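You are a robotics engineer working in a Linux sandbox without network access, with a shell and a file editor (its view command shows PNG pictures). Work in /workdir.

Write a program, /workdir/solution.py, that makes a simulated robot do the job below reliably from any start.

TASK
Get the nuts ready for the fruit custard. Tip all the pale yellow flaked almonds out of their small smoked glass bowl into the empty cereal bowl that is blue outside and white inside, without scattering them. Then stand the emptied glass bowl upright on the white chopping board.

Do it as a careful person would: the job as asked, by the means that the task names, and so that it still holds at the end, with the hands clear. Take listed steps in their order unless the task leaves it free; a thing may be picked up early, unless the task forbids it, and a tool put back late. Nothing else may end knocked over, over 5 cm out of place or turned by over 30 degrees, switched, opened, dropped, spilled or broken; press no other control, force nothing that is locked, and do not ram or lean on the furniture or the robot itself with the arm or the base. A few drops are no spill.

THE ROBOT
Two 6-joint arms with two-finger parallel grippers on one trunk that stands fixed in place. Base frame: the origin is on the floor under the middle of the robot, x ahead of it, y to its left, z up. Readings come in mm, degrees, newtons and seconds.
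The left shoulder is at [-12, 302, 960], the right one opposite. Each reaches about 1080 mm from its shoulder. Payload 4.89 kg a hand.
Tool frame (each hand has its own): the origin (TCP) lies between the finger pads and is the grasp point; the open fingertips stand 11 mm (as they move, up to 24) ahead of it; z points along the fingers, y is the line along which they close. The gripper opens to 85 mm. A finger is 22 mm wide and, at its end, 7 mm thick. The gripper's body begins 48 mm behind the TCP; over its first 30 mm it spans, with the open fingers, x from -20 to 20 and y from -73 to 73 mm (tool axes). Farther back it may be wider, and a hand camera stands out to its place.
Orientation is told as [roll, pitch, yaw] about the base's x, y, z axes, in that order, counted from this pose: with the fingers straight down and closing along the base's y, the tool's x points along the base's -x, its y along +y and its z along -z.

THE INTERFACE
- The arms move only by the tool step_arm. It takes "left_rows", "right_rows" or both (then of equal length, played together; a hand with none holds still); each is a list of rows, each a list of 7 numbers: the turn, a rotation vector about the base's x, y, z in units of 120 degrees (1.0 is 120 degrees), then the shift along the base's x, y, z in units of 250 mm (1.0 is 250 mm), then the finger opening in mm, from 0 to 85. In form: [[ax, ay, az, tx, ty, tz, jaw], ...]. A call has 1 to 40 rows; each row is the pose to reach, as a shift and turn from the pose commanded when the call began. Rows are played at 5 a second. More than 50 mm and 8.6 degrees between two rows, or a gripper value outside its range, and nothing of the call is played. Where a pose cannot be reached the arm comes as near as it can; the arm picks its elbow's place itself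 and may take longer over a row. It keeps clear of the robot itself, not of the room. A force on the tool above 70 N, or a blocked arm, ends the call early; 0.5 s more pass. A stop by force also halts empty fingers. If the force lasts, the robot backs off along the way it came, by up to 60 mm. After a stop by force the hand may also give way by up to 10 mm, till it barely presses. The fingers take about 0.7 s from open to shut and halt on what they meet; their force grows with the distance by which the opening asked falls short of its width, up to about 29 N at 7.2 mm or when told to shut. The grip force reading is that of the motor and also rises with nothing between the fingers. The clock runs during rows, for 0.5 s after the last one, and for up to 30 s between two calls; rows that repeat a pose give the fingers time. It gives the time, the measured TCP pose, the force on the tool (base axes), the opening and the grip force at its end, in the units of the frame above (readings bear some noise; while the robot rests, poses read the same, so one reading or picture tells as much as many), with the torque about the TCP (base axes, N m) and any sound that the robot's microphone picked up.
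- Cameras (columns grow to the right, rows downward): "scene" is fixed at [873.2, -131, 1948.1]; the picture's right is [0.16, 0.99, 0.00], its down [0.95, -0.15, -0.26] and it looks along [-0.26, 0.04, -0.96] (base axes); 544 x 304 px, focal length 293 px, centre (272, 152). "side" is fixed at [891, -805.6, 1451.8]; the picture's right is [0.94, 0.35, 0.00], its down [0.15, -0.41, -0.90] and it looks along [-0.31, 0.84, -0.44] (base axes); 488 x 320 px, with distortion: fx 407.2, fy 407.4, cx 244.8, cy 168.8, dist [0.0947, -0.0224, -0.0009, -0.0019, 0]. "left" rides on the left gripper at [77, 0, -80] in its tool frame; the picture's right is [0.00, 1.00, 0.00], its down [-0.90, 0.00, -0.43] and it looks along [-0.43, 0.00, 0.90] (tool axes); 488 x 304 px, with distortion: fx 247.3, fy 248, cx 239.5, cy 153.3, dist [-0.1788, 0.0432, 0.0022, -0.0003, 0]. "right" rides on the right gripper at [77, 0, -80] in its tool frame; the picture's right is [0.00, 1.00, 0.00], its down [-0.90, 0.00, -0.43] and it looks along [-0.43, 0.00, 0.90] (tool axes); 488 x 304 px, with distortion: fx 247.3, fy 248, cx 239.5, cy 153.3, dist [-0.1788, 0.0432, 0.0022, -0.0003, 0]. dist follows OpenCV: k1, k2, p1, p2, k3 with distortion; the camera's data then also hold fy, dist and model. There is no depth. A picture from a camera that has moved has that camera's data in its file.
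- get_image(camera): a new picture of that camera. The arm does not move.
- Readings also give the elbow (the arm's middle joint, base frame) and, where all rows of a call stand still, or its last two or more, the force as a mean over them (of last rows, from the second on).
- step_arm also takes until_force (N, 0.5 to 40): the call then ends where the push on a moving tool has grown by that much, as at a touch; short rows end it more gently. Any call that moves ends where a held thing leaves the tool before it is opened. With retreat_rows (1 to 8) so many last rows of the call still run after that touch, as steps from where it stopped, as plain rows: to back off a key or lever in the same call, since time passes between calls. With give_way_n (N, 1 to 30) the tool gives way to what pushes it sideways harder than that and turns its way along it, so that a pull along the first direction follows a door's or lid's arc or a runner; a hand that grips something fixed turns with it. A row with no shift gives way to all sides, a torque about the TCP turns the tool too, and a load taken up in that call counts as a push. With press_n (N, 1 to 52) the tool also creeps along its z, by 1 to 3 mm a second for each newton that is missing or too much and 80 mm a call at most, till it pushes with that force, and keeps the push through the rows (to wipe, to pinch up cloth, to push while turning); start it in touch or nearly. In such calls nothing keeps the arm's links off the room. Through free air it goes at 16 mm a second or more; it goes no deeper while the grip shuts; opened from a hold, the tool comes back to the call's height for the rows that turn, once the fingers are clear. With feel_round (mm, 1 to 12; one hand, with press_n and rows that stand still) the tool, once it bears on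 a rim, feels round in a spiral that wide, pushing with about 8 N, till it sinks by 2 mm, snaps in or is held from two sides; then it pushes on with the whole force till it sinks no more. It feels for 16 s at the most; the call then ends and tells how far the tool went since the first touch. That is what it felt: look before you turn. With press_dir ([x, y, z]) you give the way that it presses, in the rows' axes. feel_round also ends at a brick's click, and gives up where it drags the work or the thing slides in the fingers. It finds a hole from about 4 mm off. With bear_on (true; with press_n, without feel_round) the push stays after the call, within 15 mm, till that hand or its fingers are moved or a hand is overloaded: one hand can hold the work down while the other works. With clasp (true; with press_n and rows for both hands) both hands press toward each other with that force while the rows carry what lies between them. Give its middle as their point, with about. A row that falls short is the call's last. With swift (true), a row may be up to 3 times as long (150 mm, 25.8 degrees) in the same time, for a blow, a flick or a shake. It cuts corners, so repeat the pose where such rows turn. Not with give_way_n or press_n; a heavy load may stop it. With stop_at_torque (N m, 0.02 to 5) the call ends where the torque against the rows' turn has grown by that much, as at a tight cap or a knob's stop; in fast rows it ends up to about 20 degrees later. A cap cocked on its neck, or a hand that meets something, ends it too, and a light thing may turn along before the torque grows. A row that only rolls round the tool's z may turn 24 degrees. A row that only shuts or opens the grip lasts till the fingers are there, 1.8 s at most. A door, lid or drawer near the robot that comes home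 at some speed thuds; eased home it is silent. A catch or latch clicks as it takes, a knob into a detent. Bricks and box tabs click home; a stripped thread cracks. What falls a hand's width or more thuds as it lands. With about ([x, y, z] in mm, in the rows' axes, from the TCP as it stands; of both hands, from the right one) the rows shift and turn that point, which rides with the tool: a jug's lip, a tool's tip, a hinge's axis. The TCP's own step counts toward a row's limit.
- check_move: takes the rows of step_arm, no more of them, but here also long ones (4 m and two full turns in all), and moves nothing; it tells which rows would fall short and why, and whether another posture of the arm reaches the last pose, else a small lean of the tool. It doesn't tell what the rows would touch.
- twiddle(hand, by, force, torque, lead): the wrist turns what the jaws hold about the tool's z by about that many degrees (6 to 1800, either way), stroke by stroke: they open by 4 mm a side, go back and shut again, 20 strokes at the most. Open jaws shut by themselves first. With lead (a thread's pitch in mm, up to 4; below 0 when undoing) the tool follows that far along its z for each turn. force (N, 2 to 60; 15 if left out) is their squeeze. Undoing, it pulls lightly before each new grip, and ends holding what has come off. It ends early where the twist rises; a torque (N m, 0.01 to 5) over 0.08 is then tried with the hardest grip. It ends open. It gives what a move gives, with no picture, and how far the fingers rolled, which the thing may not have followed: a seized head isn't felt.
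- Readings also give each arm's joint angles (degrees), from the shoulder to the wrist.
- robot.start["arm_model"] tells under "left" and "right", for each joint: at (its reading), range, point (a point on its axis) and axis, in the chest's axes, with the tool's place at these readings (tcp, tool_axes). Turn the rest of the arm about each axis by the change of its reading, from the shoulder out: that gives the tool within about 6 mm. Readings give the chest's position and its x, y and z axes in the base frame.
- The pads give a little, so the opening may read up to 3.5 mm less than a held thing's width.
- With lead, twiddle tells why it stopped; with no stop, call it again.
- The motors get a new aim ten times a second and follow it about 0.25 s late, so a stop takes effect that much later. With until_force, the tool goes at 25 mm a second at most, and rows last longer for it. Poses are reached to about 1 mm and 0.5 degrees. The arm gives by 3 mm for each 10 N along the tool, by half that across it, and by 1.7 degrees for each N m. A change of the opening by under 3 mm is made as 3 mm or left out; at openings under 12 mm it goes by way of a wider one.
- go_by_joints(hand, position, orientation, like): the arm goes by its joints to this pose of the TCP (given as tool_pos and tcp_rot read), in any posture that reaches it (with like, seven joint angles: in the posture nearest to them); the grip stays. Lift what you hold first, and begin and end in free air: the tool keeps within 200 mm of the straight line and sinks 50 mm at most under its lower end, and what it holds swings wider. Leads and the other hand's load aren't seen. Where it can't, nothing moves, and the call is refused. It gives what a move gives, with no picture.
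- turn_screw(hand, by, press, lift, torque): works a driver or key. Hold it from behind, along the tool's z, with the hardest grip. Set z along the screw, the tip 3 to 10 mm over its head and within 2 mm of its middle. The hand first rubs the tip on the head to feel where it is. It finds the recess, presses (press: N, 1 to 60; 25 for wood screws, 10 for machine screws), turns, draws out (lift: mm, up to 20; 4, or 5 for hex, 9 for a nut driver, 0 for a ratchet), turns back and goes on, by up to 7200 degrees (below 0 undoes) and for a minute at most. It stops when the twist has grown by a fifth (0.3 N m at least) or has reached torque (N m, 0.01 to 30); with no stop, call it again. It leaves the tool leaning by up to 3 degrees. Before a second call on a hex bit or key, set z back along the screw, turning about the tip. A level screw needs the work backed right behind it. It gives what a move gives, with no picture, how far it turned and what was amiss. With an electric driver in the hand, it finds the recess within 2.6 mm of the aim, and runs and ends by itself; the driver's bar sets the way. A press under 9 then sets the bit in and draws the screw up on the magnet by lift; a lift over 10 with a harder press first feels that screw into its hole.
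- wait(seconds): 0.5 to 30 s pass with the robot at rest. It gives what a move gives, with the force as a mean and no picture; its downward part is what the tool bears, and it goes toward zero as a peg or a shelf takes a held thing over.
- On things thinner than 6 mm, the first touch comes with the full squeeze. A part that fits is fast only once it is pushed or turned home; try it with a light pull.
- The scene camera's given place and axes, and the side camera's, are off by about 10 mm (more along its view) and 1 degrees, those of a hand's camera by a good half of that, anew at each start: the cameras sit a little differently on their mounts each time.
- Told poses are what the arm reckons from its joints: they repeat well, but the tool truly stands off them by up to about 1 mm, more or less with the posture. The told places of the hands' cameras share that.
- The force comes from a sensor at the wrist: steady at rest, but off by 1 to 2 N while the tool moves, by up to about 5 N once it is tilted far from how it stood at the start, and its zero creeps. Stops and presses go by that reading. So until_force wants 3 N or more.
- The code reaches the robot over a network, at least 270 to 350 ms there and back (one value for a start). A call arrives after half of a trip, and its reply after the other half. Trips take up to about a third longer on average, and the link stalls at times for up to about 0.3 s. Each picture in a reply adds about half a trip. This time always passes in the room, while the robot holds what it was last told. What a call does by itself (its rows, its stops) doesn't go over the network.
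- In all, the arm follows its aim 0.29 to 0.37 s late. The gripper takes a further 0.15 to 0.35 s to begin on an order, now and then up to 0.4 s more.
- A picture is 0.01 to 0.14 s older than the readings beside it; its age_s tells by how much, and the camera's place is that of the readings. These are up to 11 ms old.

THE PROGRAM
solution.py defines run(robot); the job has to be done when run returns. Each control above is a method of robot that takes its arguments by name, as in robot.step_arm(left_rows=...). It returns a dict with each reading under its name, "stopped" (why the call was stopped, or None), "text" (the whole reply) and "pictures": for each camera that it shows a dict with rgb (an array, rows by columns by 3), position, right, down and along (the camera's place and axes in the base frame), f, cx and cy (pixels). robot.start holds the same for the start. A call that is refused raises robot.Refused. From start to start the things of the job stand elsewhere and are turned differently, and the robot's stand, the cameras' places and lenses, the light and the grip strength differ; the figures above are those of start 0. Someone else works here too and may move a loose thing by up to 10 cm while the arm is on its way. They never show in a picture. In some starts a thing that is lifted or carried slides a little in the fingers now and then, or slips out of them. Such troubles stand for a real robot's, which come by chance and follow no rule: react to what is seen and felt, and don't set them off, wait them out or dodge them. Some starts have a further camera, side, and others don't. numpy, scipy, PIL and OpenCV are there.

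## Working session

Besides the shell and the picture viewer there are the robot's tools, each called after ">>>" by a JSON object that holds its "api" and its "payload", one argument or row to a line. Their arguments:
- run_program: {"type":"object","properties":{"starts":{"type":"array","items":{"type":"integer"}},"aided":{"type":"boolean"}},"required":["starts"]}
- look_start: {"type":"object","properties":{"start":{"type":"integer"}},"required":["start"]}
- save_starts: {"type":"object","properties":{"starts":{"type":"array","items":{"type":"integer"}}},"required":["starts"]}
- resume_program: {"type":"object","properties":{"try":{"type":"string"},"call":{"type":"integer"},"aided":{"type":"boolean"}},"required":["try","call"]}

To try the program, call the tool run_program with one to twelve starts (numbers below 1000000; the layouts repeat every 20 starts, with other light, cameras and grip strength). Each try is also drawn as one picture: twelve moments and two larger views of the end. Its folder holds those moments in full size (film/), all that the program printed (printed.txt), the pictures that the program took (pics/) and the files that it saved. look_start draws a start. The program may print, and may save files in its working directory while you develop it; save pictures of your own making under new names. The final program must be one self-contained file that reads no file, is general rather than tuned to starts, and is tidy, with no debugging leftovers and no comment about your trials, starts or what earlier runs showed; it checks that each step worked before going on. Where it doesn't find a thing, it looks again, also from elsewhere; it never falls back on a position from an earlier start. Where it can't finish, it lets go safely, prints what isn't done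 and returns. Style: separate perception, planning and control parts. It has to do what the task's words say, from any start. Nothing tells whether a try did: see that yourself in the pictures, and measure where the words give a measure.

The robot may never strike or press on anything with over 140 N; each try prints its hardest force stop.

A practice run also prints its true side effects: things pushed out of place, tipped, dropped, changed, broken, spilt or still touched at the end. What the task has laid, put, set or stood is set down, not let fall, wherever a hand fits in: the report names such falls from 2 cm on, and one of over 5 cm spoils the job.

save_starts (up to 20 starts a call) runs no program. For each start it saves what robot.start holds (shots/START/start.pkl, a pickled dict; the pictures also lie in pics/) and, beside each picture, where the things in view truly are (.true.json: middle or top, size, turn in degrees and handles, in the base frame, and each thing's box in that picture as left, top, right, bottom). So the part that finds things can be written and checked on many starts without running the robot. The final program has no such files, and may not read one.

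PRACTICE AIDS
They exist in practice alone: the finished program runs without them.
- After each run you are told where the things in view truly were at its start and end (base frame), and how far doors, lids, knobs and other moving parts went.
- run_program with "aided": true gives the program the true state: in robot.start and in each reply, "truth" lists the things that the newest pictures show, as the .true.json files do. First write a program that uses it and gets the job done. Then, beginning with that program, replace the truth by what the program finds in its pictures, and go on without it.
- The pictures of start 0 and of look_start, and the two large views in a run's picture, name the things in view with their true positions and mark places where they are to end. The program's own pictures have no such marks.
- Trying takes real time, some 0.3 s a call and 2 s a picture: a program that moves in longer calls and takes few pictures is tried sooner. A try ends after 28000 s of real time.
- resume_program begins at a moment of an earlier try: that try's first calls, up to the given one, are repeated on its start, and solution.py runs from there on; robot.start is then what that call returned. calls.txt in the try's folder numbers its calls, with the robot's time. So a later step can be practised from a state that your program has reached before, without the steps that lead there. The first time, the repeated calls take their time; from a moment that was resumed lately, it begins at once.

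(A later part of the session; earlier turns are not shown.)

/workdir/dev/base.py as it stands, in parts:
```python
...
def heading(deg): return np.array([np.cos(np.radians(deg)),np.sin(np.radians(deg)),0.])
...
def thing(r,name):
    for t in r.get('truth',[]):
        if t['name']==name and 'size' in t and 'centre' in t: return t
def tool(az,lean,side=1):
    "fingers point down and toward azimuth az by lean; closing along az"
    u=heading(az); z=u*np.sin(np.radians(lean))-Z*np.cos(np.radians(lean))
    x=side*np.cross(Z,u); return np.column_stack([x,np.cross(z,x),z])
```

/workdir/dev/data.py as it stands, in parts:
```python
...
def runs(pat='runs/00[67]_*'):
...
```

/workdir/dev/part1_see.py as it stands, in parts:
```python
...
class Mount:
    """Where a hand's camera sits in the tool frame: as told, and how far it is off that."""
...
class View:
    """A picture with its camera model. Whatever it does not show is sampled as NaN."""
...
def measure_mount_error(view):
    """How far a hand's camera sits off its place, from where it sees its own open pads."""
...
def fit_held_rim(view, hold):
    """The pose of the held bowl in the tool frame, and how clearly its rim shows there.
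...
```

```bash
cd /workdir && cat dev/part1_see.py
```

```text
# -------------------------------------------------------------------------------- perception

class Mount:
    """Where a hand's camera sits in the tool frame: as told, and how far it is off that."""

    def __init__(self, start, hand):
        self.told = compose(inverse(tool_pose(start, hand)), camera_pose(start["pictures"][hand]))
        self.error = np.zeros(3)


class View:
    """A picture with its camera model. Whatever it does not show is sampled as NaN."""

    def __init__(self, picture, mount=None, opening=FULL_OPENING):
        self.camera = camera_pose(picture)
        self.lens = np.array([[picture["f"], 0, picture["cx"]],
                              [0, picture.get("fy", picture["f"]), picture["cy"]], [0, 0, 1]])
        self.distortion = np.array(picture.get("dist", np.zeros(5)), float)
        rgb = cv2.GaussianBlur(picture["rgb"].astype(np.float32), (0, 0), 0.7)
        red, green, blue = np.moveaxis(np.log(rgb + 8), 2, 0)
        self.whole = np.log(rgb.mean(axis=2) + 6)
        self.light = self.whole.copy()
        self.yellow = green - blue - np.abs(red - green - 0.05)
        self.red = red - green
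        self.blue = blue - red
        if mount is not None:
            self.tool = compose(self.camera, inverse(mount.told))
            self.camera = shifted(self.camera, self.tool.axes @ mount.error)
            fingers = self._finger_mask(shifted(mount.told, mount.error), opening)
            for image in (self.light, self.yellow, self.red, self.blue):
                image[fingers] = np.nan

    def _finger_mask(self, camera, opening):
        """The pixels whose rays meet a finger or its links, each taken as a box."""
        rows, columns = self.light.shape
        pixels = np.dstack(np.meshgrid(np.arange(columns), np.arange(rows))).astype(np.float32)
        flat = cv2.undistortPoints(pixels.reshape(-1, 1, 2), self.lens, self.distortion)[:, 0]
        rays = camera.axes @ np.vstack([flat.T, np.ones(len(flat))])
        tip = TIP_SHUT - (TIP_SHUT - TIP_OPEN) * (opening / FULL_OPENING) ** 2
        boxes = [[[-13, opening / 2 - 2, -60], [13, opening / 2 + 16, tip + 2]],
                 [[-22, opening / 2, -80], [22, 80, tip - 32]]]
        mask = np.zeros(len(flat), bool)
        for box, side in itertools.product(boxes, (-1, 1)):
            hits = (np.array(box) * [1, side, 1] - camera.point)[:, :, None] / (rays + 1e-9)
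            mask |= hits.min(axis=0).max(axis=0) < hits.max(axis=0).min(axis=0)
        return mask.reshape(rows, columns)

    def sample(self, image, points):
        """The image's values at a two-dimensional array of points in the room."""
        local = (points - self.camera.point) @ self.camera.axes
        depth = np.maximum(local[..., 2], 1.0)
        x, y = local[..., 0] / depth, local[..., 1] / depth
        k1, k2, p1, p2, k3 = self.distortion
        r2 = x * x + y * y
        gain = 1 + r2 * (k1 + r2 * (k2 + r2 * k3))
        u = self.lens[0, 0] * (x * gain + 2 * p1 * x * y + p2 * (r2 + 2 * x * x)) + self.lens[0, 2]
        v = self.lens[1, 1] * (y * gain + p1 * (r2 + 2 * y * y) + 2 * p2 * x * y) + self.lens[1, 2]
        u = np.where((local[..., 2] > 10) & (r2 < 2.5), u, -9.0)
        return cv2.remap(image, u.astype(np.float32), v.astype(np.float32), cv2.INTER_LINEAR,
                         borderValue=float("nan"))


class Area:
    """A level square of cells, on which pictures are laid out as if seen from above."""

    def __init__(self, middle, reach, cell):
        self.cell = cell
        self.points = np.asarray(middle, float) + self.offsets(reach)

    def offsets(self, reach):
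        steps = np.arange(-int(reach / self.cell), int(reach / self.cell) + 1) * self.cell
        x, y = np.meshgrid(steps, steps, indexing="ij")
        return np.dstack([x, y, np.zeros_like(x)])

    def disc(self, radius):
        return np.linalg.norm(self.offsets(radius), axis=2) <= radius

    def peaks(self, score, least, spacing):
        """The places that score at least so much, best first."""
        score = score.copy()
        while score.max() >= least:
            place = self.points[np.unravel_index(score.argmax(), score.shape)]
            yield place
            score[np.linalg.norm(self.points - place, axis=2) < spacing] = -np.inf


def correlate(image, kernel):
    return cv2.filter2D(np.nan_to_num(image).astype(np.float32), -1, kernel.astype(np.float32),
                        borderType=cv2.BORDER_CONSTANT)


def mean_under(image, mask, least_seen=0.3):
    """The mean of what is seen under a mask, with the mask laid on every cell in turn."""
    seen = correlate(np.isfinite(image), mask)
    return correlate(image, mask) / np.maximum(seen, least_seen * mask.sum())


def maximise(score, start, spans, steps):
    """Search a grid about the start, then ever finer grids about the best so far."""
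    best, spans, steps = (np.array(values, float) for values in (start, spans, steps))
    for _ in range(4):
        ranges = [np.arange(-round(span / step), round(span / step) + 1) * step
                  for span, step in zip(spans, steps)]
        trials = best + np.array(list(itertools.product(*ranges)))
        scores = np.concatenate([score(trials[k:k + 500]) for k in range(0, len(trials), 500)])
        best, spans, steps = trials[scores.argmax()], np.minimum(spans, steps), steps / 2
    return best, scores.max()


def pad_edges():
    """Points on the edges of the wide open pads, each with the way to its brighter side."""
    points, brighter = [], []
    x, tip, root = FINGER_WIDTH / 2, TIP_OPEN, TIP_OPEN - PAD_LENGTH
    for side in (-1, 1):
        face, rubber, back = (side * (FULL_OPENING / 2 + depth) for depth in (0, 1, 7.5))
        for a, b, way in (((2 - x, face, tip), (x - 2, face, tip), (0, 0, 1)),
                          ((-x, face, tip - 2), (-x, face, root + 4), (-1, 0, 0)),
                          ((x, rubber, tip - 2), (x, rubber, root + 2), (0, side, 0)),
                          ((x, back, tip - 12), (x, back, root + 2), (0, -side, 0))):
            points.extend(np.linspace(a, b, 12))
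            brighter.extend([way] * 12)
    return np.array(points), np.array(brighter, float)


def measure_mount_error(view):
    """How far a hand's camera sits off its place, from where it sees its own open pads."""
    points, brighter = (part @ view.tool.axes.T for part in pad_edges())
    points += view.tool.point
    rays = points - view.camera.point
    rays /= np.linalg.norm(rays, axis=1, keepdims=True)
    aside = 0.7 * brighter / np.linalg.norm(np.cross(brighter, rays), axis=1, keepdims=True)

    def contrast(errors):
        moved = points - (errors @ view.tool.axes.T)[:, None]
        rise = view.sample(view.whole, moved + aside) - view.sample(view.whole, moved - aside)
        return np.nan_to_num(np.tanh(rise / 0.5)).mean(axis=1)

    error, quality = maximise(contrast, np.zeros(3), (15, 15, 22), (1.5, 1.5, 2))
    return error if quality > 0.4 else None


def heap_score(view, area):
    """High where a round yellow patch of the heap's size lies, with no yellow or red round it."""
    yellow = view.sample(view.yellow, area.points)
    red = view.sample(view.red, area.points)
    offsets = area.offsets(62)
    radius = np.linalg.norm(offsets, axis=2)
    inside, outside = [], []
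    for way in ring(6):
        sector = offsets @ way >= 0.85 * radius
        inside.append(mean_under(yellow, sector & (radius > 10) & (radius < 28)))
        outside.append(mean_under(yellow, sector & (radius > 46) & (radius < 62)))
    reddish = mean_under(np.maximum(red - 0.4, 0), area.disc(40))
    return np.min(inside, axis=0) - np.max(outside, axis=0).clip(0) - 2 * reddish


def outline_score(view, area, depth_inside):
    """High where a bright, plain patch has the given outline.

    depth_inside holds one mask for each way that the thing may be turned: how far each cell lies
    inside the outline. Each cell of the result has the score of its best mask.
    """
    light = view.sample(view.light, area.points)
    almonds = np.nan_to_num(view.sample(view.yellow, area.points)) > 0.45
    light[cv2.dilate(almonds.astype(np.uint8), area.disc(8).astype(np.uint8)) > 0] = np.nan
    fine = np.array(np.gradient(light, area.cell))
    rough = np.tanh(np.hypot(*fine) / 0.03)
    slope = np.array([mean_under(part, area.disc(5)) for part in fine])
    slope /= np.sqrt(slope[0] ** 2 + slope[1] ** 2 + 0.02 ** 2)
    scores = []
    for depth in depth_inside:
        edge = np.maximum(1 - np.abs(depth) / area.cell, 0)
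        edge /= edge.sum()
        inward = np.gradient(depth, area.cell)
        seen = np.maximum(correlate(np.isfinite(rough), edge), 0.5)
        fit = sum(correlate(slope[k], edge * inward[k]) for k in (0, 1)) / seen
        scores.append(fit - mean_under(rough, depth > 12))
    return np.max(scores, axis=0)


def cereal_score(view, area):
    radius = np.linalg.norm(area.offsets(CEREAL_RADIUS + 10), axis=2)
    return outline_score(view, area, [CEREAL_RADIUS - radius])


def board_score(view, area):
    offsets = area.offsets(np.hypot(*BOARD_SIZE) / 2 + 10)
    return outline_score(view, area, [
        np.minimum(BOARD_SIZE[0] / 2 - np.abs(offsets @ heading(angle)),
                   BOARD_SIZE[1] / 2 - np.abs(offsets @ heading(angle + 90)))
        for angle in range(0, 180, 3)])


def agreed_score(score, views, area):
    """The views' scores added up, allowing for cameras that are a little off their places."""
    slack = area.disc(20).astype(np.uint8)
    maps = [score(view, area).clip(0) for view in views]
    return sum(0.7 * cv2.dilate(each, slack) + 0.3 * each for each in maps)


def blueness_outside(views, rim):
    """How much bluer than its inside a bowl's outer wall looks, in the view that shows it best."""
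    wall = rim + np.array([ring(36) * (CEREAL_RADIUS - 0.3 * down) - UP * down
                           for down in (3, 10, 20, 30)])
    inside = rim + np.array([ring(12) * radius for radius in (30, 50)])
    found = [0.0]
    for view in views:
        outer, inner = view.sample(view.blue, wall), view.sample(view.blue, inside)
        if np.isfinite(outer).mean() > 0.5 and np.isfinite(inner).any():
            found.append(np.nanpercentile(outer, 95) - np.nanmedian(inner))
    return max(found)


def rim_darkness(view, centres, axes):
    """How well the glass bowl's rim, a thin dark line, shows for each of these poses of it."""
    outward = ring(90) @ np.swapaxes(axes, -1, -2)
    points = centres[:, None] + GLASS_RADIUS * outward
    along = np.cross(axes[..., None, :, 2], outward)
    aside = np.cross(points - view.camera.point, along)
    aside *= 2.2 / np.linalg.norm(aside, axis=2, keepdims=True)
    beside = np.minimum(view.sample(view.light, points + aside),
                        view.sample(view.light, points - aside))
    darker = np.maximum(beside - view.sample(view.light, points), -0.05)
    return np.nan_to_num(np.tanh(darker / 0.5)).mean(axis=1)


def fit_standing_rim(view, guess, across, upward):
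    """The middle of an upright glass bowl's rim near the guess, and how clearly it shows."""
    return maximise(lambda centres: rim_darkness(view, centres, np.eye(3)),
                    guess, (across, across, upward), (2, 2, 3))


def fit_held_rim(view, hold):
    """The pose of the held bowl in the tool frame, and how clearly its rim shows there.

    Between flat pads the wall can slide along the fingers, and twist or rock a little.
    """
    def poses(moves):
        twist = Rotation.from_euler("yx", moves[:, 2:], degrees=True).as_matrix()
        slide = moves[:, :1] * [1, 0, 0] + moves[:, 1:2] * [0, 0, 1]
        return twist @ hold.point + slide, twist @ hold.axes

    def darkness(moves):
        centres, axes = poses(moves)
        return rim_darkness(view, view.tool.point + centres @ view.tool.axes.T,
                            view.tool.axes @ axes)

    move, quality = maximise(darkness, (0, 8, 0, 0), (8, 18, 9, 4), (2, 2, 3, 2))
    centres, axes = poses(move[None])
    return Pose(centres[0], axes[0]), quality
```

```bash
cd /workdir && cat dev/base.py dev/aided2.py dev/kin.py dev/data.py dev/lib.py
```

```text
import numpy as np, cv2, pickle
from scipy.spatial.transform import Rotation as Rot
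DOWN=np.diag([-1.,1.,-1.]); Z=np.array([0,0,1.])
def turn(axis,deg):
    a=np.asarray(axis,float); return Rot.from_rotvec(a/np.linalg.norm(a)*np.radians(deg)).as_matrix()
def pose(r,h): return np.array(r[h+'_tool_pos'],float), Rot.from_euler('xyz',r[h+'_tcp_rot'],degrees=True).as_matrix()@DOWN
def heading(deg): return np.array([np.cos(np.radians(deg)),np.sin(np.radians(deg)),0.])
class Arm:
    def __init__(s,robot,h):
        s.r=robot; s.h=h; s.last=robot.start; s.p,s.R=pose(robot.start,h); s.jaw=min(85,robot.start[h+'_opening']); s.log=[]
    def play(s,poses,jaw=None,**kw):
        if jaw is not None: s.jaw=jaw
        for i in range(0,len(poses),40):
            ch=poses[i:i+40]
            rows=[[*(np.degrees(Rot.from_matrix(R@s.R.T).as_rotvec())/120),*((p-s.p)/250),s.jaw] for p,R in ch]
            rows=[[float(v) for v in r] for r in rows]
            s.last=s.r.step_arm(**{s.h+'_rows':rows},**kw)
            s.p,s.R=ch[-1]
            m=pose(s.last,s.h)
            print(s.h,'t',s.last['t'],'err',np.round(m[0]-s.p,1),round(np.degrees(Rot.from_matrix(m[1]@s.R.T).magnitude()),1),'F',s.last[s.h+'_ft_force'],'T',s.last[s.h+'_wrist_torque'],'open',s.last[s.h+'_opening'],s.last[s.h+'_finger_force'],'q',s.last[s.h+'_joint angles'],s.last['stopped'],list(s.last['pictures']))
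            if s.last['stopped']:
                s.p,s.R=m; break
        return s.last
    def go(s,p,R=None,jaw=None,mm=40,deg=7,hold=1,**kw):
        p=np.array(p,float); R=s.R if R is None else R
        v=Rot.from_matrix(R@s.R.T).as_rotvec()
        n=max(1,int(np.ceil(max(np.linalg.norm(p-s.p)/mm,np.degrees(np.linalg.norm(v))/deg))))
        return s.play([(s.p+(p-s.p)*k/n,Rot.from_rotvec(v*k/n).as_matrix()@s.R) for k in list(range(1,n+1))+[n]*hold],jaw,**kw)
def thing(r,name):
    for t in r.get('truth',[]):
        if t['name']==name and 'size' in t and 'centre' in t: return t
def tool(az,lean,side=1):
    "fingers point down and toward azimuth az by lean; closing along az"
    u=heading(az); z=u*np.sin(np.radians(lean))-Z*np.cos(np.radians(lean))
    x=side*np.cross(Z,u); return np.column_stack([x,np.cross(z,x),z])
import numpy as np, cv2, pickle
from scipy.spatial.transform import Rotation as Rot
DOWN=np.diag([-1.,1.,-1.]); Z=np.array([0,0,1.])
def turn(axis,deg):
    a=np.asarray(axis,float); return Rot.from_rotvec(a/np.linalg.norm(a)*np.radians(deg)).as_matrix()
def pose(r,h): return np.array(r[h+'_tool_pos'],float), Rot.from_euler('xyz',r[h+'_tcp_rot'],degrees=True).as_matrix()@DOWN
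def heading(deg): return np.array([np.cos(np.radians(deg)),np.sin(np.radians(deg)),0.])
class Arm:
    def __init__(s,robot,h):
        s.r=robot; s.h=h; s.last=robot.start; s.p,s.R=pose(robot.start,h); s.jaw=min(85,robot.start[h+'_opening']); s.log=[]
    def play(s,poses,jaw=None,**kw):
        if jaw is not None: s.jaw=jaw
        for i in range(0,len(poses),40):
            ch=poses[i:i+40]
            rows=[[*(np.degrees(Rot.from_matrix(R@s.R.T).as_rotvec())/120),*((p-s.p)/250),s.jaw] for p,R in ch]
            rows=[[float(v) for v in r] for r in rows]
            s.last=s.r.step_arm(**{s.h+'_rows':rows},**kw)
            s.p,s.R=ch[-1]
            m=pose(s.last,s.h)
            if 0: print(s.h,'t',s.last['t'],'err',np.round(m[0]-s.p,1),round(np.degrees(Rot.from_matrix(m[1]@s.R.T).magnitude()),1),'F',s.last[s.h+'_ft_force'],'T',s.last[s.h+'_wrist_torque'],'open',s.last[s.h+'_opening'],s.last[s.h+'_finger_force'],'q',s.last[s.h+'_joint angles'],s.last['stopped'],list(s.last['pictures']))
            if s.last['stopped']:
                'as much as was asked' in s.last['stopped'] or print(s.last['t'],s.last['stopped'][:200])
                s.p,s.R=m; break
        return s.last
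    def go(s,p,R=None,jaw=None,mm=40,deg=7,hold=1,**kw):
        p=np.array(p,float); R=s.R if R is None else R
        v=Rot.from_matrix(R@s.R.T).as_rotvec()
        n=max(1,int(np.ceil(max(np.linalg.norm(p-s.p)/mm,np.degrees(np.linalg.norm(v))/deg))))
        return s.play([(s.p+(p-s.p)*k/n,Rot.from_rotvec(v*k/n).as_matrix()@s.R) for k in list(range(1,n+1))+[n]*hold],jaw,**kw)
def thing(r,name):
    for t in r.get('truth',[]):
        if t['name']==name and 'size' in t:
            return dict(t,centre=t['top']) if 'top' in t else t
def tool(az,lean,side=1):
    "fingers point down and toward azimuth az by lean; closing along az"
    u=heading(az); z=u*np.sin(np.radians(lean))-Z*np.cos(np.radians(lean))
    x=side*np.cross(Z,u); return np.column_stack([x,np.cross(z,x),z])
def log_print(*a):
    print(*a,file=open('log.txt','a'))
def run(robot):
    a=Arm(robot,'right'); l=Arm(robot,'left'); log=[]; T={}
    def upd(r):
        for n in ('smoked glass bowl','cereal bowl','chopping board'):
            t=thing(r,n)
            if t:
                if n in T and np.linalg.norm(np.subtract(T[n]['centre'],t['centre'])[:2])>3 and n[0]!='s': log_print('MOVED',n,T[n]['centre'],t['centre'])
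                T[n]=t
    def snap(tag,*cams):
        for c in cams or ['right']:
            r=robot.get_image(camera=c); r['tag']=tag; r['arm']={k:v for k,v in a.last.items() if k!='pictures'}; log.append(r); upd(r)
        t=thing(r,'smoked glass bowl')
        if t:
            p,R=pose(a.last,'right'); log_print('   ',tag,t['centre'],'tilt',t['tilt'],'in hand',(R.T@(t['centre']-p)).round(1),'t',a.last['t'],'Fz',a.last['right_ft_force'][2],'op',a.last['right_opening'],a.last['right_finger_force'],(a.last['stopped'] or '')[:90])
        return r
    def G(): 
        g=np.array(T['smoked glass bowl']['centre'],float); g[2]=953; return g
    upd(robot.start)
    l.go([430,470,1250],turn(Z,-65)@turn([0,1,0],-20)@DOWN); snap('watch','scene')
    g=G()
    c=np.array(T['cereal bowl']['centre'],float)
    a.go([c[0]-30,c[1],1200],DOWN); snap('cereal')
    R=turn([0,1,0],-10)@DOWN
    a.go([g[0]-45,g[1],1060],R); snap('top')
    az=15
    R=tool(az,17,-1)
    tcp=G()-heading(az)*51-Z*5
    a.go(tcp-R[:,2]*100,R,jaw=24); snap('far')
    for k in range(3):
        g=G(); tcp=g-heading(az)*51-Z*5
        a.go(tcp-R[:,2]*45,R,jaw=24); snap('near')
        if np.linalg.norm(G()-g)<3: break
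    a.go(tcp,R,mm=10,until_force=5)
    a.go(tcp,R,jaw=0,hold=4); snap('shut')
    a.go(tcp+Z*45,R,mm=10,hold=3); snap('lifted')
    az=-60; u=heading(az); R=tool(az,17,-1)
    def pour(th,c):
        Tn=turn(np.cross(Z,u),th)
        lip=np.array([c[0],c[1],968.])+u*np.interp(th,[0,60,120],[10,-10,-25])+Z*np.interp(th,[0,30,70,120],[70,55,15,10])
        return lip+Tn@(-u*105.5-Z*5),Tn@R
    c=np.array(T['cereal bowl']['centre'],float); a.go([c[0]+120,c[1]+20,1050],tool(0,17,-1),mm=25,deg=5); snap('carry')
    for k in range(3):
        c=np.array(T['cereal bowl']['centre'],float)
        a.go(*pour(0,c),mm=25,deg=5); snap('over','right')
        if np.linalg.norm(c-T['cereal bowl']['centre'])<3: break
    a.play([pour(t,c) for t in range(0,41,5)]); snap('t40')
    a.play([pour(t,c) for t in np.arange(40,80.1,2.5)]); snap('t80')
    a.play([pour(t,c) for t in np.arange(80,100.1,2)])
    a.play([pour(t,c) for t in np.arange(100,124.1,2)]); snap('t124','right')
    a.play([pour(t,c) for t in np.arange(124,-1,-6.2)]); snap('back')
    az=15;R=tool(az,17,-1)
    for k in range(3):
        b=np.array(T['chopping board']['centre'],float); b[2]=912+53
        tcp=b-heading(az)*52
        a.go(tcp+Z*120,R,mm=30); snap('board','right')
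        if np.linalg.norm(b[:2]-T['chopping board']['centre'][:2])<3: break
    a.go(tcp+Z*18,R,mm=20,hold=2)
    a.go(tcp-Z*14,R,mm=4,until_force=4); snap('down')
    a.go(a.p,a.R,jaw=30,hold=3)
    a.go(a.p-a.R[:,2]*100,mm=20); snap('end','right')
    a.go([c[0]-10,c[1],1150],DOWN,jaw=85); snap('cereal2')
    pickle.dump(log,open('log.pkl','wb')); pickle.dump(robot.start,open('start.pkl','wb'))
from base import *
class Chain:
    def __init__(s,start,h):
        m=start['arm_model'][h]; s.keep=[i for i,a in enumerate(m['axis']) if np.any(a)]
        A=np.array(start['chest axes']).T; c=np.array(start['chest position'])
        s.at=np.array(m['at'])[s.keep]; s.rng=np.array(m['range'])[s.keep]
        s.pt=np.array(m['point'])[s.keep]@A.T+c; s.ax=np.array(m['axis'])[s.keep]@A.T; s.ax/=np.linalg.norm(s.ax,axis=1)[:,None]
        s.tcp=A@m['tcp']+c; s.R=A@np.array(m['tool_axes']).T
    def fk(s,q):
        R=np.eye(3); t=np.zeros(3); P=[];X=[]
        for T,p,a in zip(Rot.from_rotvec(s.ax*np.radians(q-s.at)[:,None]).as_matrix(),s.pt,s.ax):
            P.append(R@p+t); X.append(R@a); t=t+R@(p-T@p); R=R@T
        return R@s.tcp+t,R@s.R,np.array(P),np.array(X)
    def ik(s,p,R,q):
        q=q.copy()
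        for _ in range(30):
            t,T,P,X=s.fk(q); e=np.r_[p-t,200*Rot.from_matrix(R@T.T).as_rotvec()]
            if np.linalg.norm(e)<.5: return q,P
            J=np.vstack([np.cross(X,t-P).T,200*X.T])
            d=np.degrees(np.linalg.solve(J.T@J+10*np.eye(6),J.T@e)); q+=d*min(1,20/abs(d).max())
        return None,None
import pickle,glob,os,numpy as np,sys
sys.path.insert(0,'/workdir/dev')
from base import pose,thing
def runs(pat='runs/00[67]_*'):
    out=[]
    for d in sorted(glob.glob('/workdir/'+pat),key=lambda d:int(d.split('start')[-1])):
        if not os.path.exists(d+'/log.pkl'): continue
        s=int(d.split('start')[-1]); L={}
        for r in pickle.load(open(d+'/log.pkl','rb')): L[r['tag']]=r
        f=d+'/start.pkl' if os.path.exists(d+'/start.pkl') else f'/workdir/shots/{s}/start.pkl'
        out.append((s,pickle.load(open(f,'rb')),L))
    return out
import json
def shots():
    out=[]
    for d in sorted(glob.glob('/workdir/shots/*'),key=lambda d:int(d.split('/')[-1])):
        T={}
        for f in glob.glob(d+'/pics/*.true.json'):
            for t in json.load(open(f))['things']:
                if 'size' in t: T[t['name']]=np.array([*t.get('centre',t.get('top'))[:2],t['yaw']])
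        out.append((int(d.split('/')[-1]),pickle.load(open(d+'/start.pkl','rb')),T))
    return out
np.set_printoptions(suppress=True,linewidth=220)
import glob
exec(''.join(open(f).read() for f in sorted(glob.glob('/workdir/dev/part[0-9]_*.py'))))
```

```bash
cd /workdir && cat dev/t4.py dev/t3.py dev/across.py dev/view.py dev/mont.py dev/study.py; nproc; free -g; ls runs/007_start13 runs/007_start13/pics
```

```text
from data import *; from lib import *; import time
def views(st):
    V={}
    for c,p in st['pictures'].items():
        if c in('left','right'):
            m=Mount(st,c); e=measure_mount_error(View(p,m))
            if e is None: print('nocal',c)
            else: m.error=e
            V[c]=View(p,m)
        else: V[c]=View(p)
    return V
def report(score,A,V,true):
    d=np.linalg.norm(A.points[...,:2]-true[:2],axis=2); o=[]
    for c in ('scene','side','left','right'):
        S=score(V[c],A); o.append(f'{S[d<45].max():5.2f}/{S[d>70].max():4.2f}')
    S=agreed_score(score,V.values(),A); i=np.unravel_index(S.argmax(),S.shape)
    return ' '.join(o)+f' | {S[d<45].max():4.2f}/{S[d>70].max():4.2f} e{d[i]:3.0f}'
if __name__=='__main__':
  for s,st,T in shots()[::3]:
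    t=time.time(); V=views(st); t1=time.time()
    print(s,'H',report(heap_score,Area([700,0,922],700,4),V,T['smoked glass bowl']),end='  ')
    print('C',report(cereal_score,Area([700,0,968],700,4),V,T['cereal bowl']),round(blueness_outside(V.values(),np.array([*T['cereal bowl'][:2],968])),2),end='  ')
    print('B',report(board_score,Area([700,0,912],700,5),V,T['chopping board']),round(t1-t,1),round(time.time()-t1,1))
from data import *; from p0 import *
from mont import mont
S=shots(); print([s for s,st,T in S if 'side' not in st['pictures']])
U=unit_ring(24); disc=np.concatenate([U*r for r in (5,10,15,20)])
rows=[]
for s,st,L in runs():
    m=mount_of(st); g=np.array(thing(L['top'],'smoked glass bowl')['centre']); g[2]=922
    o=[]
    for t in ('top','near','over','cereal2'):
        v=View(L[t]['pictures']['right'],m)
        c=g if t in('top','near') else np.array(thing(L[t],'smoked glass bowl' if t=='over' else 'cereal bowl')['centre'])-[0,0,5 if t=='over' else 22]
        px=v.sample(v.rgb.astype(np.float32),(c+disc)[None])[0]; r,gg,b=np.nanmedian(px,0)
        o+=[r,np.log(r/gg),np.log(gg/b)]
    rows.append(o)
rows=np.array(rows); print(np.percentile(rows,[0,10,50,90,100],axis=0).round(2))
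def yel(rgb):
    L=np.log(cv2.GaussianBlur(rgb.astype(np.float32),(0,0),.8)+8)
    return (L[...,1]-L[...,2])-1.0*np.abs(L[...,0]-L[...,1]-.05)
ims=[]
for s,st,T in S[:60:7]:
    for c in ('scene','right'):
        rgb=st['pictures'][c]['rgb']; ims+=[rgb[...,::-1].copy(),np.clip(yel(rgb)*300,0,255).astype(np.uint8)]
mont(ims[:24],4,'/workdir/pics/a.png',.8)
import sys,pickle,cv2,glob; sys.path.insert(0,'/workdir/dev')
from mont import mont
tags=sys.argv[1].split(','); ims=[];n=[]
for d in sys.argv[4:]:
    try: log=pickle.load(open(d+'/log.pkl','rb'))
    except Exception: continue
    for t in tags:
        for r in log:
            if r['tag']==t:
                for c,p in r['pictures'].items(): ims.append(p['rgb'][...,::-1].copy()); n.append(d.split('start')[-1]+' '+t)
                break
mont(ims,int(sys.argv[2]),'/workdir/pics/a.png',float(sys.argv[3]),n)
import sys,pickle,cv2; sys.path.insert(0,'/workdir/dev')
from mont import mont
log=pickle.load(open(sys.argv[1]+'/log.pkl','rb')); want=sys.argv[4:]
ims=[];n=[]
for r in log:
    for c,p in r['pictures'].items():
        if not want or r['tag'] in want or f"{r['tag']}:{c}" in want: ims.append(p['rgb'][...,::-1].copy()); n.append(r['tag']+' '+c)
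mont(ims,int(sys.argv[2]),'/workdir/pics/a.png',float(sys.argv[3]),n)
import sys,cv2,numpy as np,os
def mont(ims,cols,out,scale=1.0,names=None):
    h=max(i.shape[0] for i in ims); w=max(i.shape[1] for i in ims); L=[]
    for k,i in enumerate(ims):
        if i.ndim==2: i=cv2.cvtColor(i,cv2.COLOR_GRAY2BGR)
        i=cv2.copyMakeBorder(i,0,h-i.shape[0],0,w-i.shape[1],0); i=cv2.resize(i,None,fx=scale,fy=scale,interpolation=cv2.INTER_CUBIC if scale>1 else cv2.INTER_AREA)
        if names: cv2.putText(i,str(names[k]),(3,14),0,.45,(0,255,0),1)
        L.append(i)
    while len(L)%cols: L.append(L[0]*0)
    cv2.imwrite(out,np.vstack([np.hstack(L[i:i+cols]) for i in range(0,len(L),cols)]))
if __name__=='__main__':
    f=sys.argv[3:]; mont([cv2.imread(x) for x in f],int(sys.argv[1]),'/workdir/pics/a.png',float(sys.argv[2]),[x.split('/')[-3][:12]+' '+os.path.basename(x)[:-4] for x in f])
from kin import *
st=pickle.load(open('shots/2/start.pkl','rb')); C=Chain(st,'right')
q0=np.array([12.1,32.0,75.4,127.2,88.9,-92.5]); print(C.fk(q0)[0])
def follow(poses,q):
    Q=[];PP=[]
    for p,R in poses:
        q,P=C.ik(p,R,q)
        if q is None: return None,None
        Q.append(q);PP.append(P)
    return np.array(Q),np.array(PP)
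for c in [(457,-213),(641,-316),(494,-102),(585,-387),(400,-300),(600,-480),(700,-200)]:
  print(c)
  for az in range(-180,181,20):
    side=-1
    lip=np.array([*c,985.])-heading(az)*20
    ps=[]
    for k in np.linspace(0,1,12):
        a=15+(az-15)*k; ps.append((np.array([787,-120,1020.])*(1-k)+k*(lip+Z*50-heading(az)*107),tool(a,17,side)))
    for th in range(0,121,5):
        T=turn(np.cross(Z,heading(az)),th)
        ps.append((lip+Z*50*max(0,1-th/60)+T@(-heading(az)*107-Z*4),T@tool(az,17,side)))
    Q,P=follow(ps,q0)
    if Q is None: continue
    m=np.minimum(Q-C.rng[:,0],C.rng[:,1]-Q).min(0)
    if Q[:,4].min()<12 or Q[:,4].max()>168 or m[:5].min()<0: continue
    print('  az',az,'min',Q.min(0).round(),'max',Q.max(0).round(),'step',abs(np.diff(Q[12:],axis=0)).max().round(),'w1',P[-1,3].round(),'w3',P[-1,5].round())
2
               total        used        free      shared  buff/cache   available
Mem:               3           0           3           0           0           3
Swap:              0           0           0
runs/007_start13:
calls.txt
film
film.png
log.pkl
log.txt
pics
printed.txt
solution.py
start.pkl

runs/007_start13/pics:
000_left.json
000_left.png
000_right.json
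000_right.png
000_scene.json
000_scene.png
000_side.json
000_side.png
002_scene.json
002_scene.png
004_right.json
004_right.png
007_right.json
007_right.png
009_right.json
009_right.png
012_right.json
012_right.png
016_right.json
016_right.png
019_right.json
019_right.png
021_right.json
021_right.png
024_right.json
024_right.png
026_right.json
026_right.png
029_right.json
029_right.png
033_right.json
033_right.png
036_right.json
036_right.png
038_right.json
038_right.png
042_right.json
042_right.png
046_right.json
046_right.png
048_right.json
048_right.png
```

View /workdir/runs/007_start13/film.png

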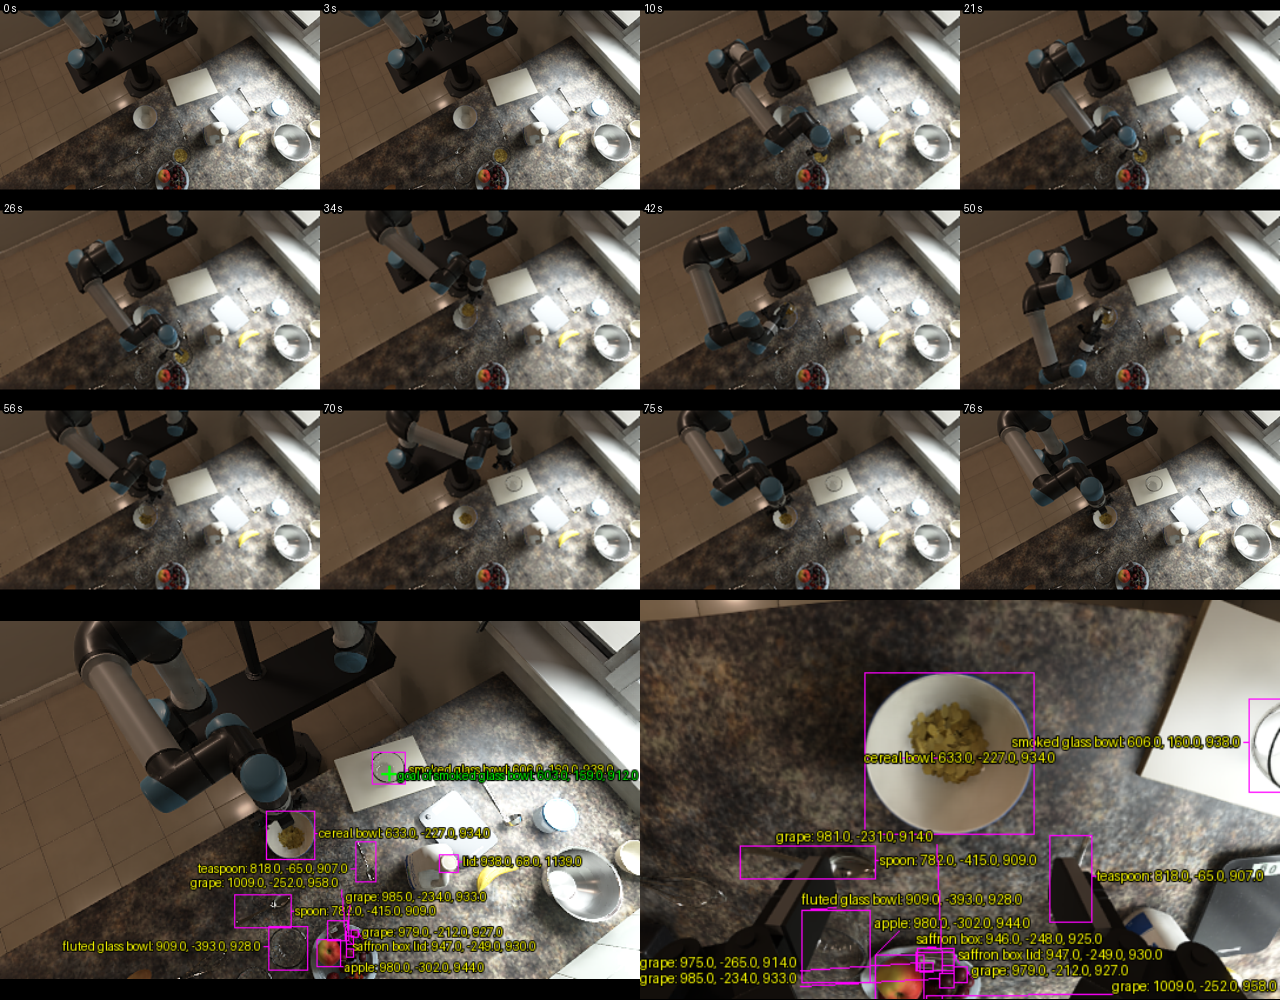

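```bash
cd /workdir && python3 dev/view.py runs/007_start13 4 0.8 && cat runs/007_start13/log.txt
```

```text
    watch [939.0, -158.0, 926.0] tilt 0 in hand [-585.7    1.2  388.2] t 0.0 Fz 0.0 op 85.3 0.1 
    cereal [939.0, -158.0, 926.0] tilt 0 in hand [-336.5   68.2  273.2] t 6.5 Fz -0.8 op 85.3 0.0 
    top [939.0, -158.0, 926.0] tilt 0 in hand [-22.2  -0.4 139.6] t 10.1 Fz -0.5 op 85.3 0.2 
    far [939.0, -158.0, 926.0] tilt 0 in hand [ -0.8 -42.1 135.5] t 14.8 Fz -0.7 op 24.3 0.0 
    near [939.0, -158.0, 926.0] tilt 0 in hand [ -0.5 -42.5  80.8] t 17.0 Fz -0.1 op 24.3 0.1 
    shut [940.0, -157.0, 927.0] tilt 0 in hand [ -0.8 -44.1  35. ] t 23.2 Fz -0.3 op 4.9 32.3 
    lifted [940.0, -158.0, 972.0] tilt 0 in hand [  0.  -43.9  35.1] t 26.4 Fz -2.1 op 4.9 32.0 
    carry [806.0, -207.0, 1025.0] tilt 0 in hand [ -0.3 -43.1  39.1] t 29.7 Fz -1.6 op 4.3 32.2 
    over [613.0, -190.0, 1008.0] tilt 0 in hand [ -0.8 -43.6  39.8] t 33.9 Fz -1.9 op 4.3 32.1 
    t40 [603.0, -173.0, 1024.0] tilt 40 in hand [ -1.3 -43.8  39.3] t 37.2 Fz -3.1 op 4.3 32.1 
    t80 [607.0, -180.0, 1028.0] tilt 80 in hand [ -0.6 -43.5  39.6] t 42.3 Fz -4.9 op 4.3 32.3 
    t124 [624.0, -209.0, 1038.0] tilt 124 in hand [ -0.9 -43.5  39. ] t 49.7 Fz -5.8 op 4.3 32.1 
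    back [613.0, -191.0, 1005.0] tilt 1 in hand [ -0.7 -43.6  42.8] t 55.7 Fz -1.7 op 4.3 32.0 
    board [605.0, 160.0, 1056.0] tilt 1 in hand [ -0.5 -43.8  43.1] t 59.7 Fz -1.4 op 4.3 32.0 
    down [606.0, 160.0, 939.0] tilt 0 in hand [  0.1 -44.2  42.4] t 65.1 Fz 0.3 op 4.3 32.2 stopped in row 7 (right hand): the force on the tool changed by as much as was asked; the 
    end [606.0, 160.0, 938.0] tilt 0 in hand [ -0.9 -44.9 143.4] t 70.1 Fz -1.1 op 30.0 0.0 
    cereal2 [606.0, 160.0, 938.0] tilt 0 in hand [ 16.2 386.7 214.1] t 75.1 Fz -0.5 op 85.3 0.1 
```

View /workdir/pics/a.png

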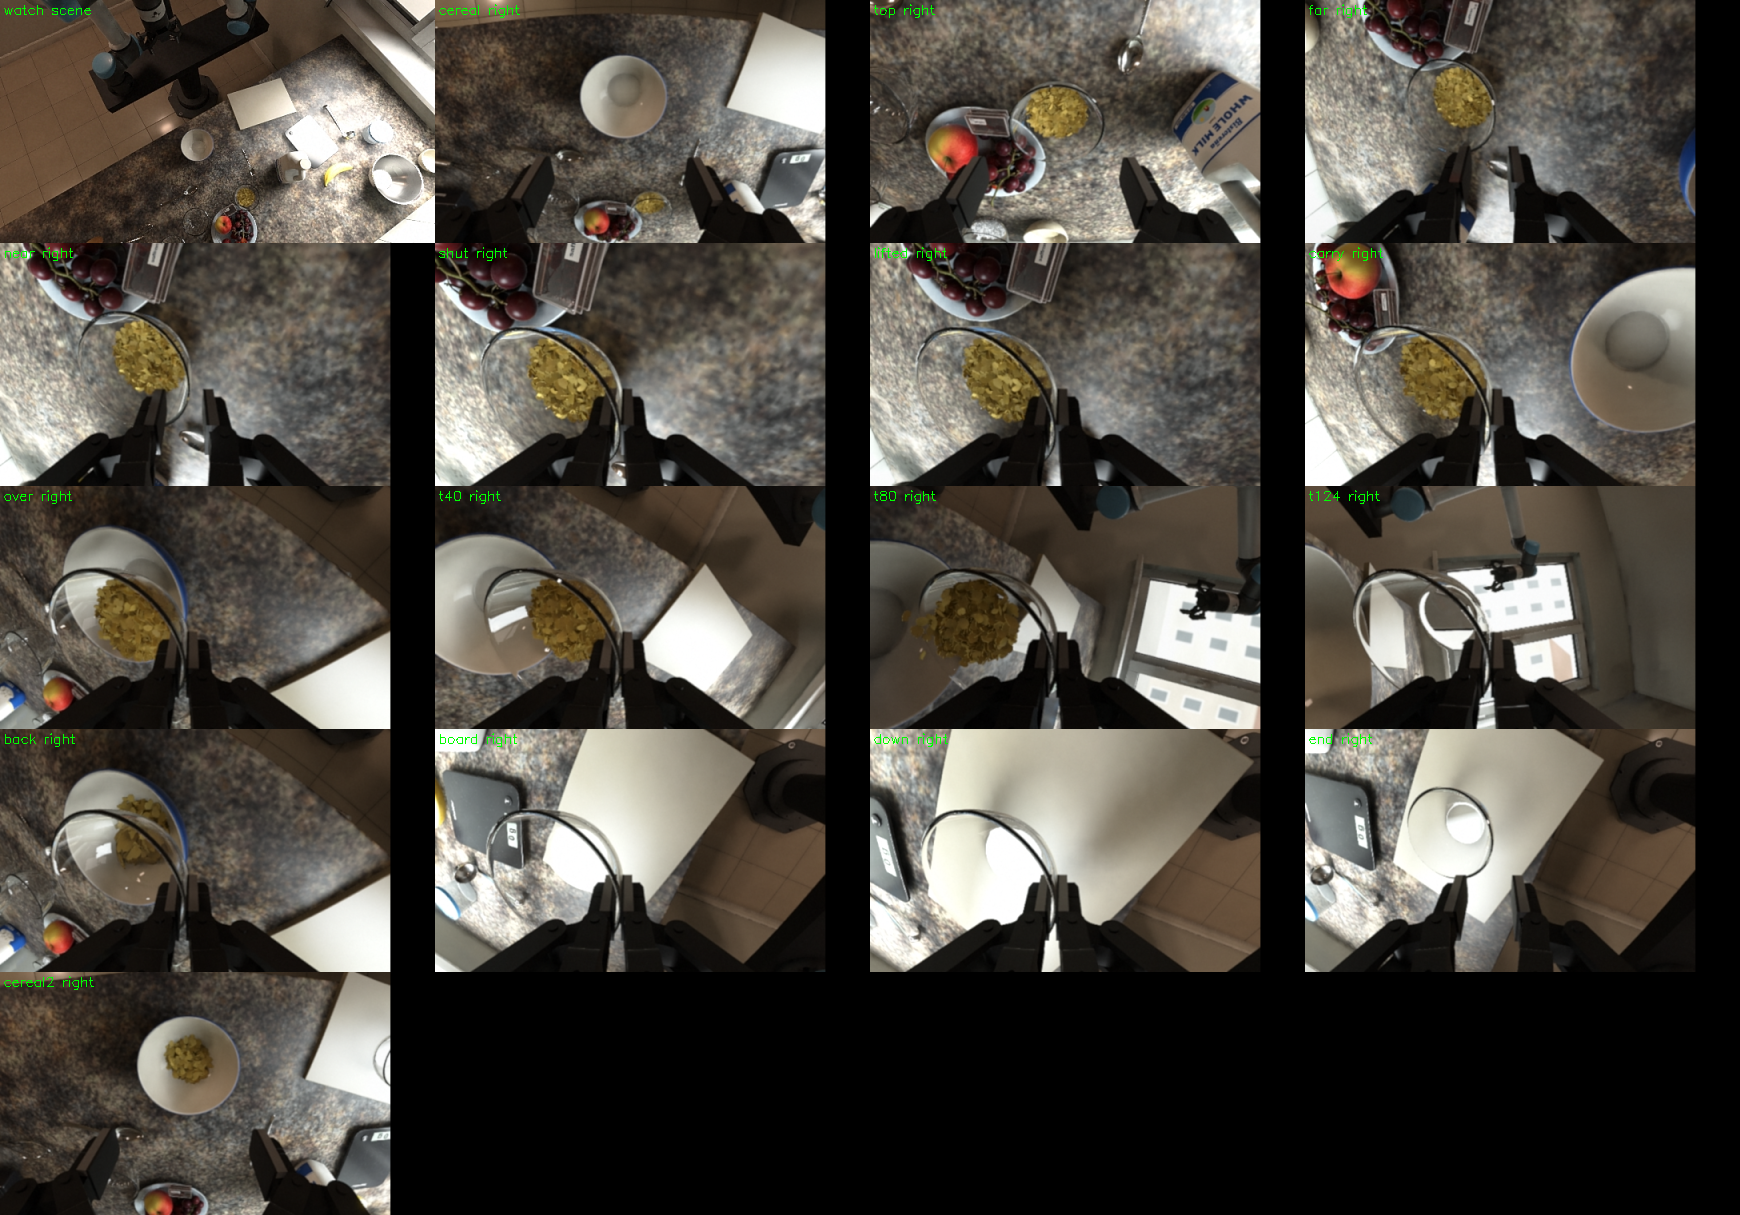

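```bash
cd /workdir && cat > dev/t5.py <<'E'
from data import *; from lib import *; import time
from base import tool
R0=tool(15,17,-1); hold0=Pose(R0.T@(heading(15)*51+UP*5),R0.T)
for s,st,L in runs():
    m=Mount(st,'right'); m.error=measure_mount_error(View(st['pictures']['right'],m))
    o=[]
    t0=time.time()
    for t in ('shut','lifted','carry','over','t40','t124','back','board','down'):
        r=L[t]; v=View(r['pictures']['right'],m,r['arm']['right_opening'])
        h,q=fit_held_rim(v,hold0)
        g=thing(r,'smoked glass bowl')
        c=h.point-26.5*h.axes[:,2]
        true=v.tool.axes.T@(np.array(g['centre'])-v.tool.point) if g else c*np.nan
        tw=np.degrees(Rotation.from_matrix(h.axes@hold0.axes.T).as_rotvec())
        e=c-true
        o.append(f'{q:.2f} {e[0]:3.0f}{e[1]:3.0f}{e[2]:3.0f} {tw[0]:2.0f}{tw[1]:3.0f}')
    print(f'{s:2d}',' |'.join(o),round(time.time()-t0,1))
E
cd dev && python3 t5.py
```

```text
 1 0.28   1  0  4  1  3 |0.28   4  1 10  0  9 |0.30  -1  2 -2 -1 -2 |0.29  -0  0 -5  1 -4 |0.33   1  0  2  3  0 |0.31  -2  2 -7  0 -7 |0.29   0  1 -7  0 -6 |0.21   3  1  9  0  6 |0.31   5  1 11  1  9 3.0
 2 0.29   1  1  7 -0  4 |0.29   2  1  9 -1  7 |0.26   4  1 12 -1 10 |0.29  -1  2 -5 -2 -7 |0.31   1  1  4  0  1 |0.35   0  1  2 -0 -6 |0.31  -1  1 -2 -2 -4 |0.33   0  2  8 -3  2 |0.34  -2 -1  3  3 -4 1.8
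 3 0.33  -1 -1  1  2 -4 |0.32  -0 -0  4  2 -0 |0.30   7 -1 10  2  9 |0.36  -2 -0 -2  1 -6 |0.39   0 -0  5  2 -0 |0.44   0 -1  6  2 -0 |0.37  -3 -1 -1  2 -6 |0.37  -2 -2  3  3 -2 |0.39  -1 -0 -3  2 -5 2.4
 4 0.27   0  0  6  2  3 |0.30  -1  2 -0  0 -2 |0.29   4  2 11 -0  9 |0.29  -1 -1  1  3 -1 |0.33   1  1  3  2 -1 |0.31  -1  1 -5  0 -6 |0.30  -1  1 -5  0 -6 |0.29  -2  1  0 -0 -1 |0.31  -0  2  3  0  0 1.8
 5 0.30  -2  1 -5 -0 -6 |0.31  -0  0  2  0 -1 |0.28  -0  1  1 -1 -2 |0.32  -2  0 -3  1 -5 |0.34   0  0  3  1 -1 |0.31   0  2 -5 -1 -6 |0.32  -1  1 -7 -1 -6 |0.29   3  0 12 -0  7 |0.34  -1 -1  1  2 -3 1.8
 6 0.31  -1  0  2  1 -2 |0.32  -1  1  2  0 -3 |0.29   6  1 17 -1 11 |0.30  -1  1 -5  0 -7 |0.35   1  0  4  1  0 |0.36   2  0  7  3  1 |0.30  -1  0 -2  0 -6 |0.28   2  1 15  0  6 |0.33   2 -1 12  3  5 1.7
 7 0.28  -3  1 -6 -1 -8 |0.29   2  1 10  0  6 |0.33  -1  1  1 -1 -3 |0.33  -2  1 -4  0 -6 |0.35   0  0  1  1 -1 |0.32  -2  1 -0  1 -3 |0.33  -2  1 -7  0 -8 |0.25   1  3 12 -3  5 |0.30  -3 -1 -1  3 -6 1.7
 8 0.30  -1  1 -1  0 -2 |0.32  -1  1 -0 -0 -2 |0.32  -1  2 -2 -2 -2 |0.32  -1  2 -7 -1 -6 |0.34   0  0 -0  0 -1 |0.32  -1  1 -1  1 -2 |0.33  -2 -1 -1  2 -3 |0.27   2  1  8 -0  5 |0.33  -2  1 -3  0 -4 1.9
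 9 0.29  -1  1 -1  0 -3 |0.31  -0  2  0 -1 -3 |0.27   4  2 12 -3  7 |0.29  -1  0 -1  1 -4 |0.34   1  1  3  0 -0 |0.33   3  1  9  1  4 |0.29  -1 -1  2  1 -3 |0.27   2  2 13 -4  5 |0.30  -1 -1  1  2 -3 1.8
11 0.30  -1  1  2  1 -2 |0.30  -1  2  1 -0 -2 |0.30  -1  1  2 -0 -3 |0.31  -2  1 -5  0 -8 |0.34   1  0  3  1  0 |0.32  -1  0  0  2 -6 |0.32  -2 -0 -0  2 -7 |0.28  -3 -0 -4 -0 -7 |0.33   2  0  8  1  4 1.9
12 0.29  -0  1  5  1  2 |0.32  -2  1  2  0 -1 |0.24   2  2  9 -0  6 |0.27  -2  0 -2  1 -4 |0.24  -1  3 -6 -1 -6 |0.31  -0  1  3  1 -1 |0.27  -2  1 -4  1 -6 |0.27   0  3  6 -3  3 |0.29   1  1  8 -0  4 1.8
13 0.27   1  1  7  0  2 |0.29  -2  3 -1 -1 -4 |0.22   1  2  4 -2  1 |0.29  -0  1 -2  1 -4 |0.34   1  1  4  1  1 |0.29   1  1  3  1  1 |0.33  -1  0  0  2 -2 |0.31  -1  2  2 -1 -1 |0.31   3  2 12  0  9 1.9
14 0.28  -4  1 -9 -1 -9 |0.29  -3  1 -2 -1 -3 |0.25   0 -0  8  0  5 |0.31  -4  0 -3  1 -5 |0.32  -1  2 -1 -0 -2 |0.31  -1  1  1  0 -1 |0.32  -3 -0 -4  1 -5 |0.22   0  1  7 -2  4 |0.29   2  0  9  1  6 1.9
15 0.25  -2  0 -3  0 -4 |0.29  -1  0 -1 -0 -2 |0.22   3  0  2  1  5 |0.30  -2  1 -6 -1 -4 |0.32   1  0  2  0  1 |0.32  -2 -1  1  2 -1 |0.31  -2  0 -2  1 -3 |0.25   0  2  2 -3  1 |0.30   2  1  4 -1  3 1.8
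16 0.31   4  0 11  0  6 |0.33   1  1  3 -0 -1 |0.28   5  1 14 -3  8 |0.27   4  0 13 -1  7 |0.33   2  0  6 -1  1 |0.35   4  1 13  2  8 |0.31   0  0  4 -0 -2 |0.31   4  2 13 -2  4 |0.36  -1 -1  2  1 -4 1.8
17 0.29   1  0  7  1  3 |0.31  -1  2 -0 -1 -2 |0.27  -1  2 -3 -2 -4 |0.29   4 -0 10  2  9 |0.32   2  1  1  0  1 |0.31   1 -1  4  2  2 |0.29   4 -1  9  2  9 |0.29  -0  2  1 -2 -1 |0.29   3  1 10  0  6 2.7
18 0.28  -0  1  2 -1 -0 |0.27   3  2  9 -2  6 |0.29   4  2 13 -1 10 |0.29  -1 -0  0  0 -2 |0.25   1  1  1  0 -0 |0.34   0  0  2  0 -1 |0.28  -2  1 -5 -1 -7 |0.25  -1  2  1 -3 -2 |0.26   2  1 10  0  5 2.8
19 0.30  -1 -0  4  1 -2 |0.33  -0  1  4 -0 -1 |0.29   4  1 15 -0  9 |0.29   3 -1 12  2  9 |0.34   0  0  4  1  0 |0.33  -0  0  4  1 -1 |0.30   4 -0 13  2  9 |0.29  -0  1  4 -1 -1 |0.31   2 -1 12  2  6 3.2
20 0.29   1  0  2  0  1 |0.27   1  1  2  0  0 |0.25   4 -0  2  1  4 |0.26  -1  0 -2  1 -3 |0.29   1 -0  1  1  1 |0.30  -1  1 -4  0 -4 |0.26  -1  0 -3  1 -4 |0.30   0  2 -0 -1 -1 |0.30   0  1  1 -0 -1 2.8
21 0.29   2  0  5 -0  3 |0.31  -0  0 -0  0 -2 |0.29   4  0 10 -1  6 |0.32  -0 -0 -1  0 -3 |0.33   2 -0  4  1  3 |0.33   1 -1  4  2  1 |0.33  -1  1 -3  0 -5 |0.29   1  2  7 -2  3 |0.32   1 -1  7  2  2 2.9
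22 0.29   0  0  4  0 -0 |0.28   1  0  0 -0 -3 |0.28  -0  1  3 -0 -1 |0.29  -1  0 -4  0 -6 |0.33   1 -1  4  2  2 |0.31  -0 -1  1  2 -1 |0.32  -0 -1  0  1 -3 |0.31   1 -0  7 -0  1 |0.33  -2 -1 -0  2 -6 3.2
23 0.29  -1 -0  2  0 -1 |0.29   5  2 15 -1 12 |0.29   4  1 12 -0  7 |0.30  -0 -0  1  0 -4 |0.32   1  1  2  0 -2 |0.34  -1  1  1  1 -6 |0.31  -1 -1  2  3 -4 |0.29  -1 -1  4  2 -3 |0.32  -2 -1  1  2 -5 3.2
30 0.29   0  1  4  1 -1 |0.32   0  1  5  0 -1 |0.30   4  2 12 -1  7 |0.29  -0 -1  2  2 -2 |0.27   2 -1  5  1  1 |0.26   2  0  5  1  1 |0.28  -1  0 -2  0 -5 |0.32   0  1  5  0 -0 |0.30  -0  0  3  1 -2 2.9
```

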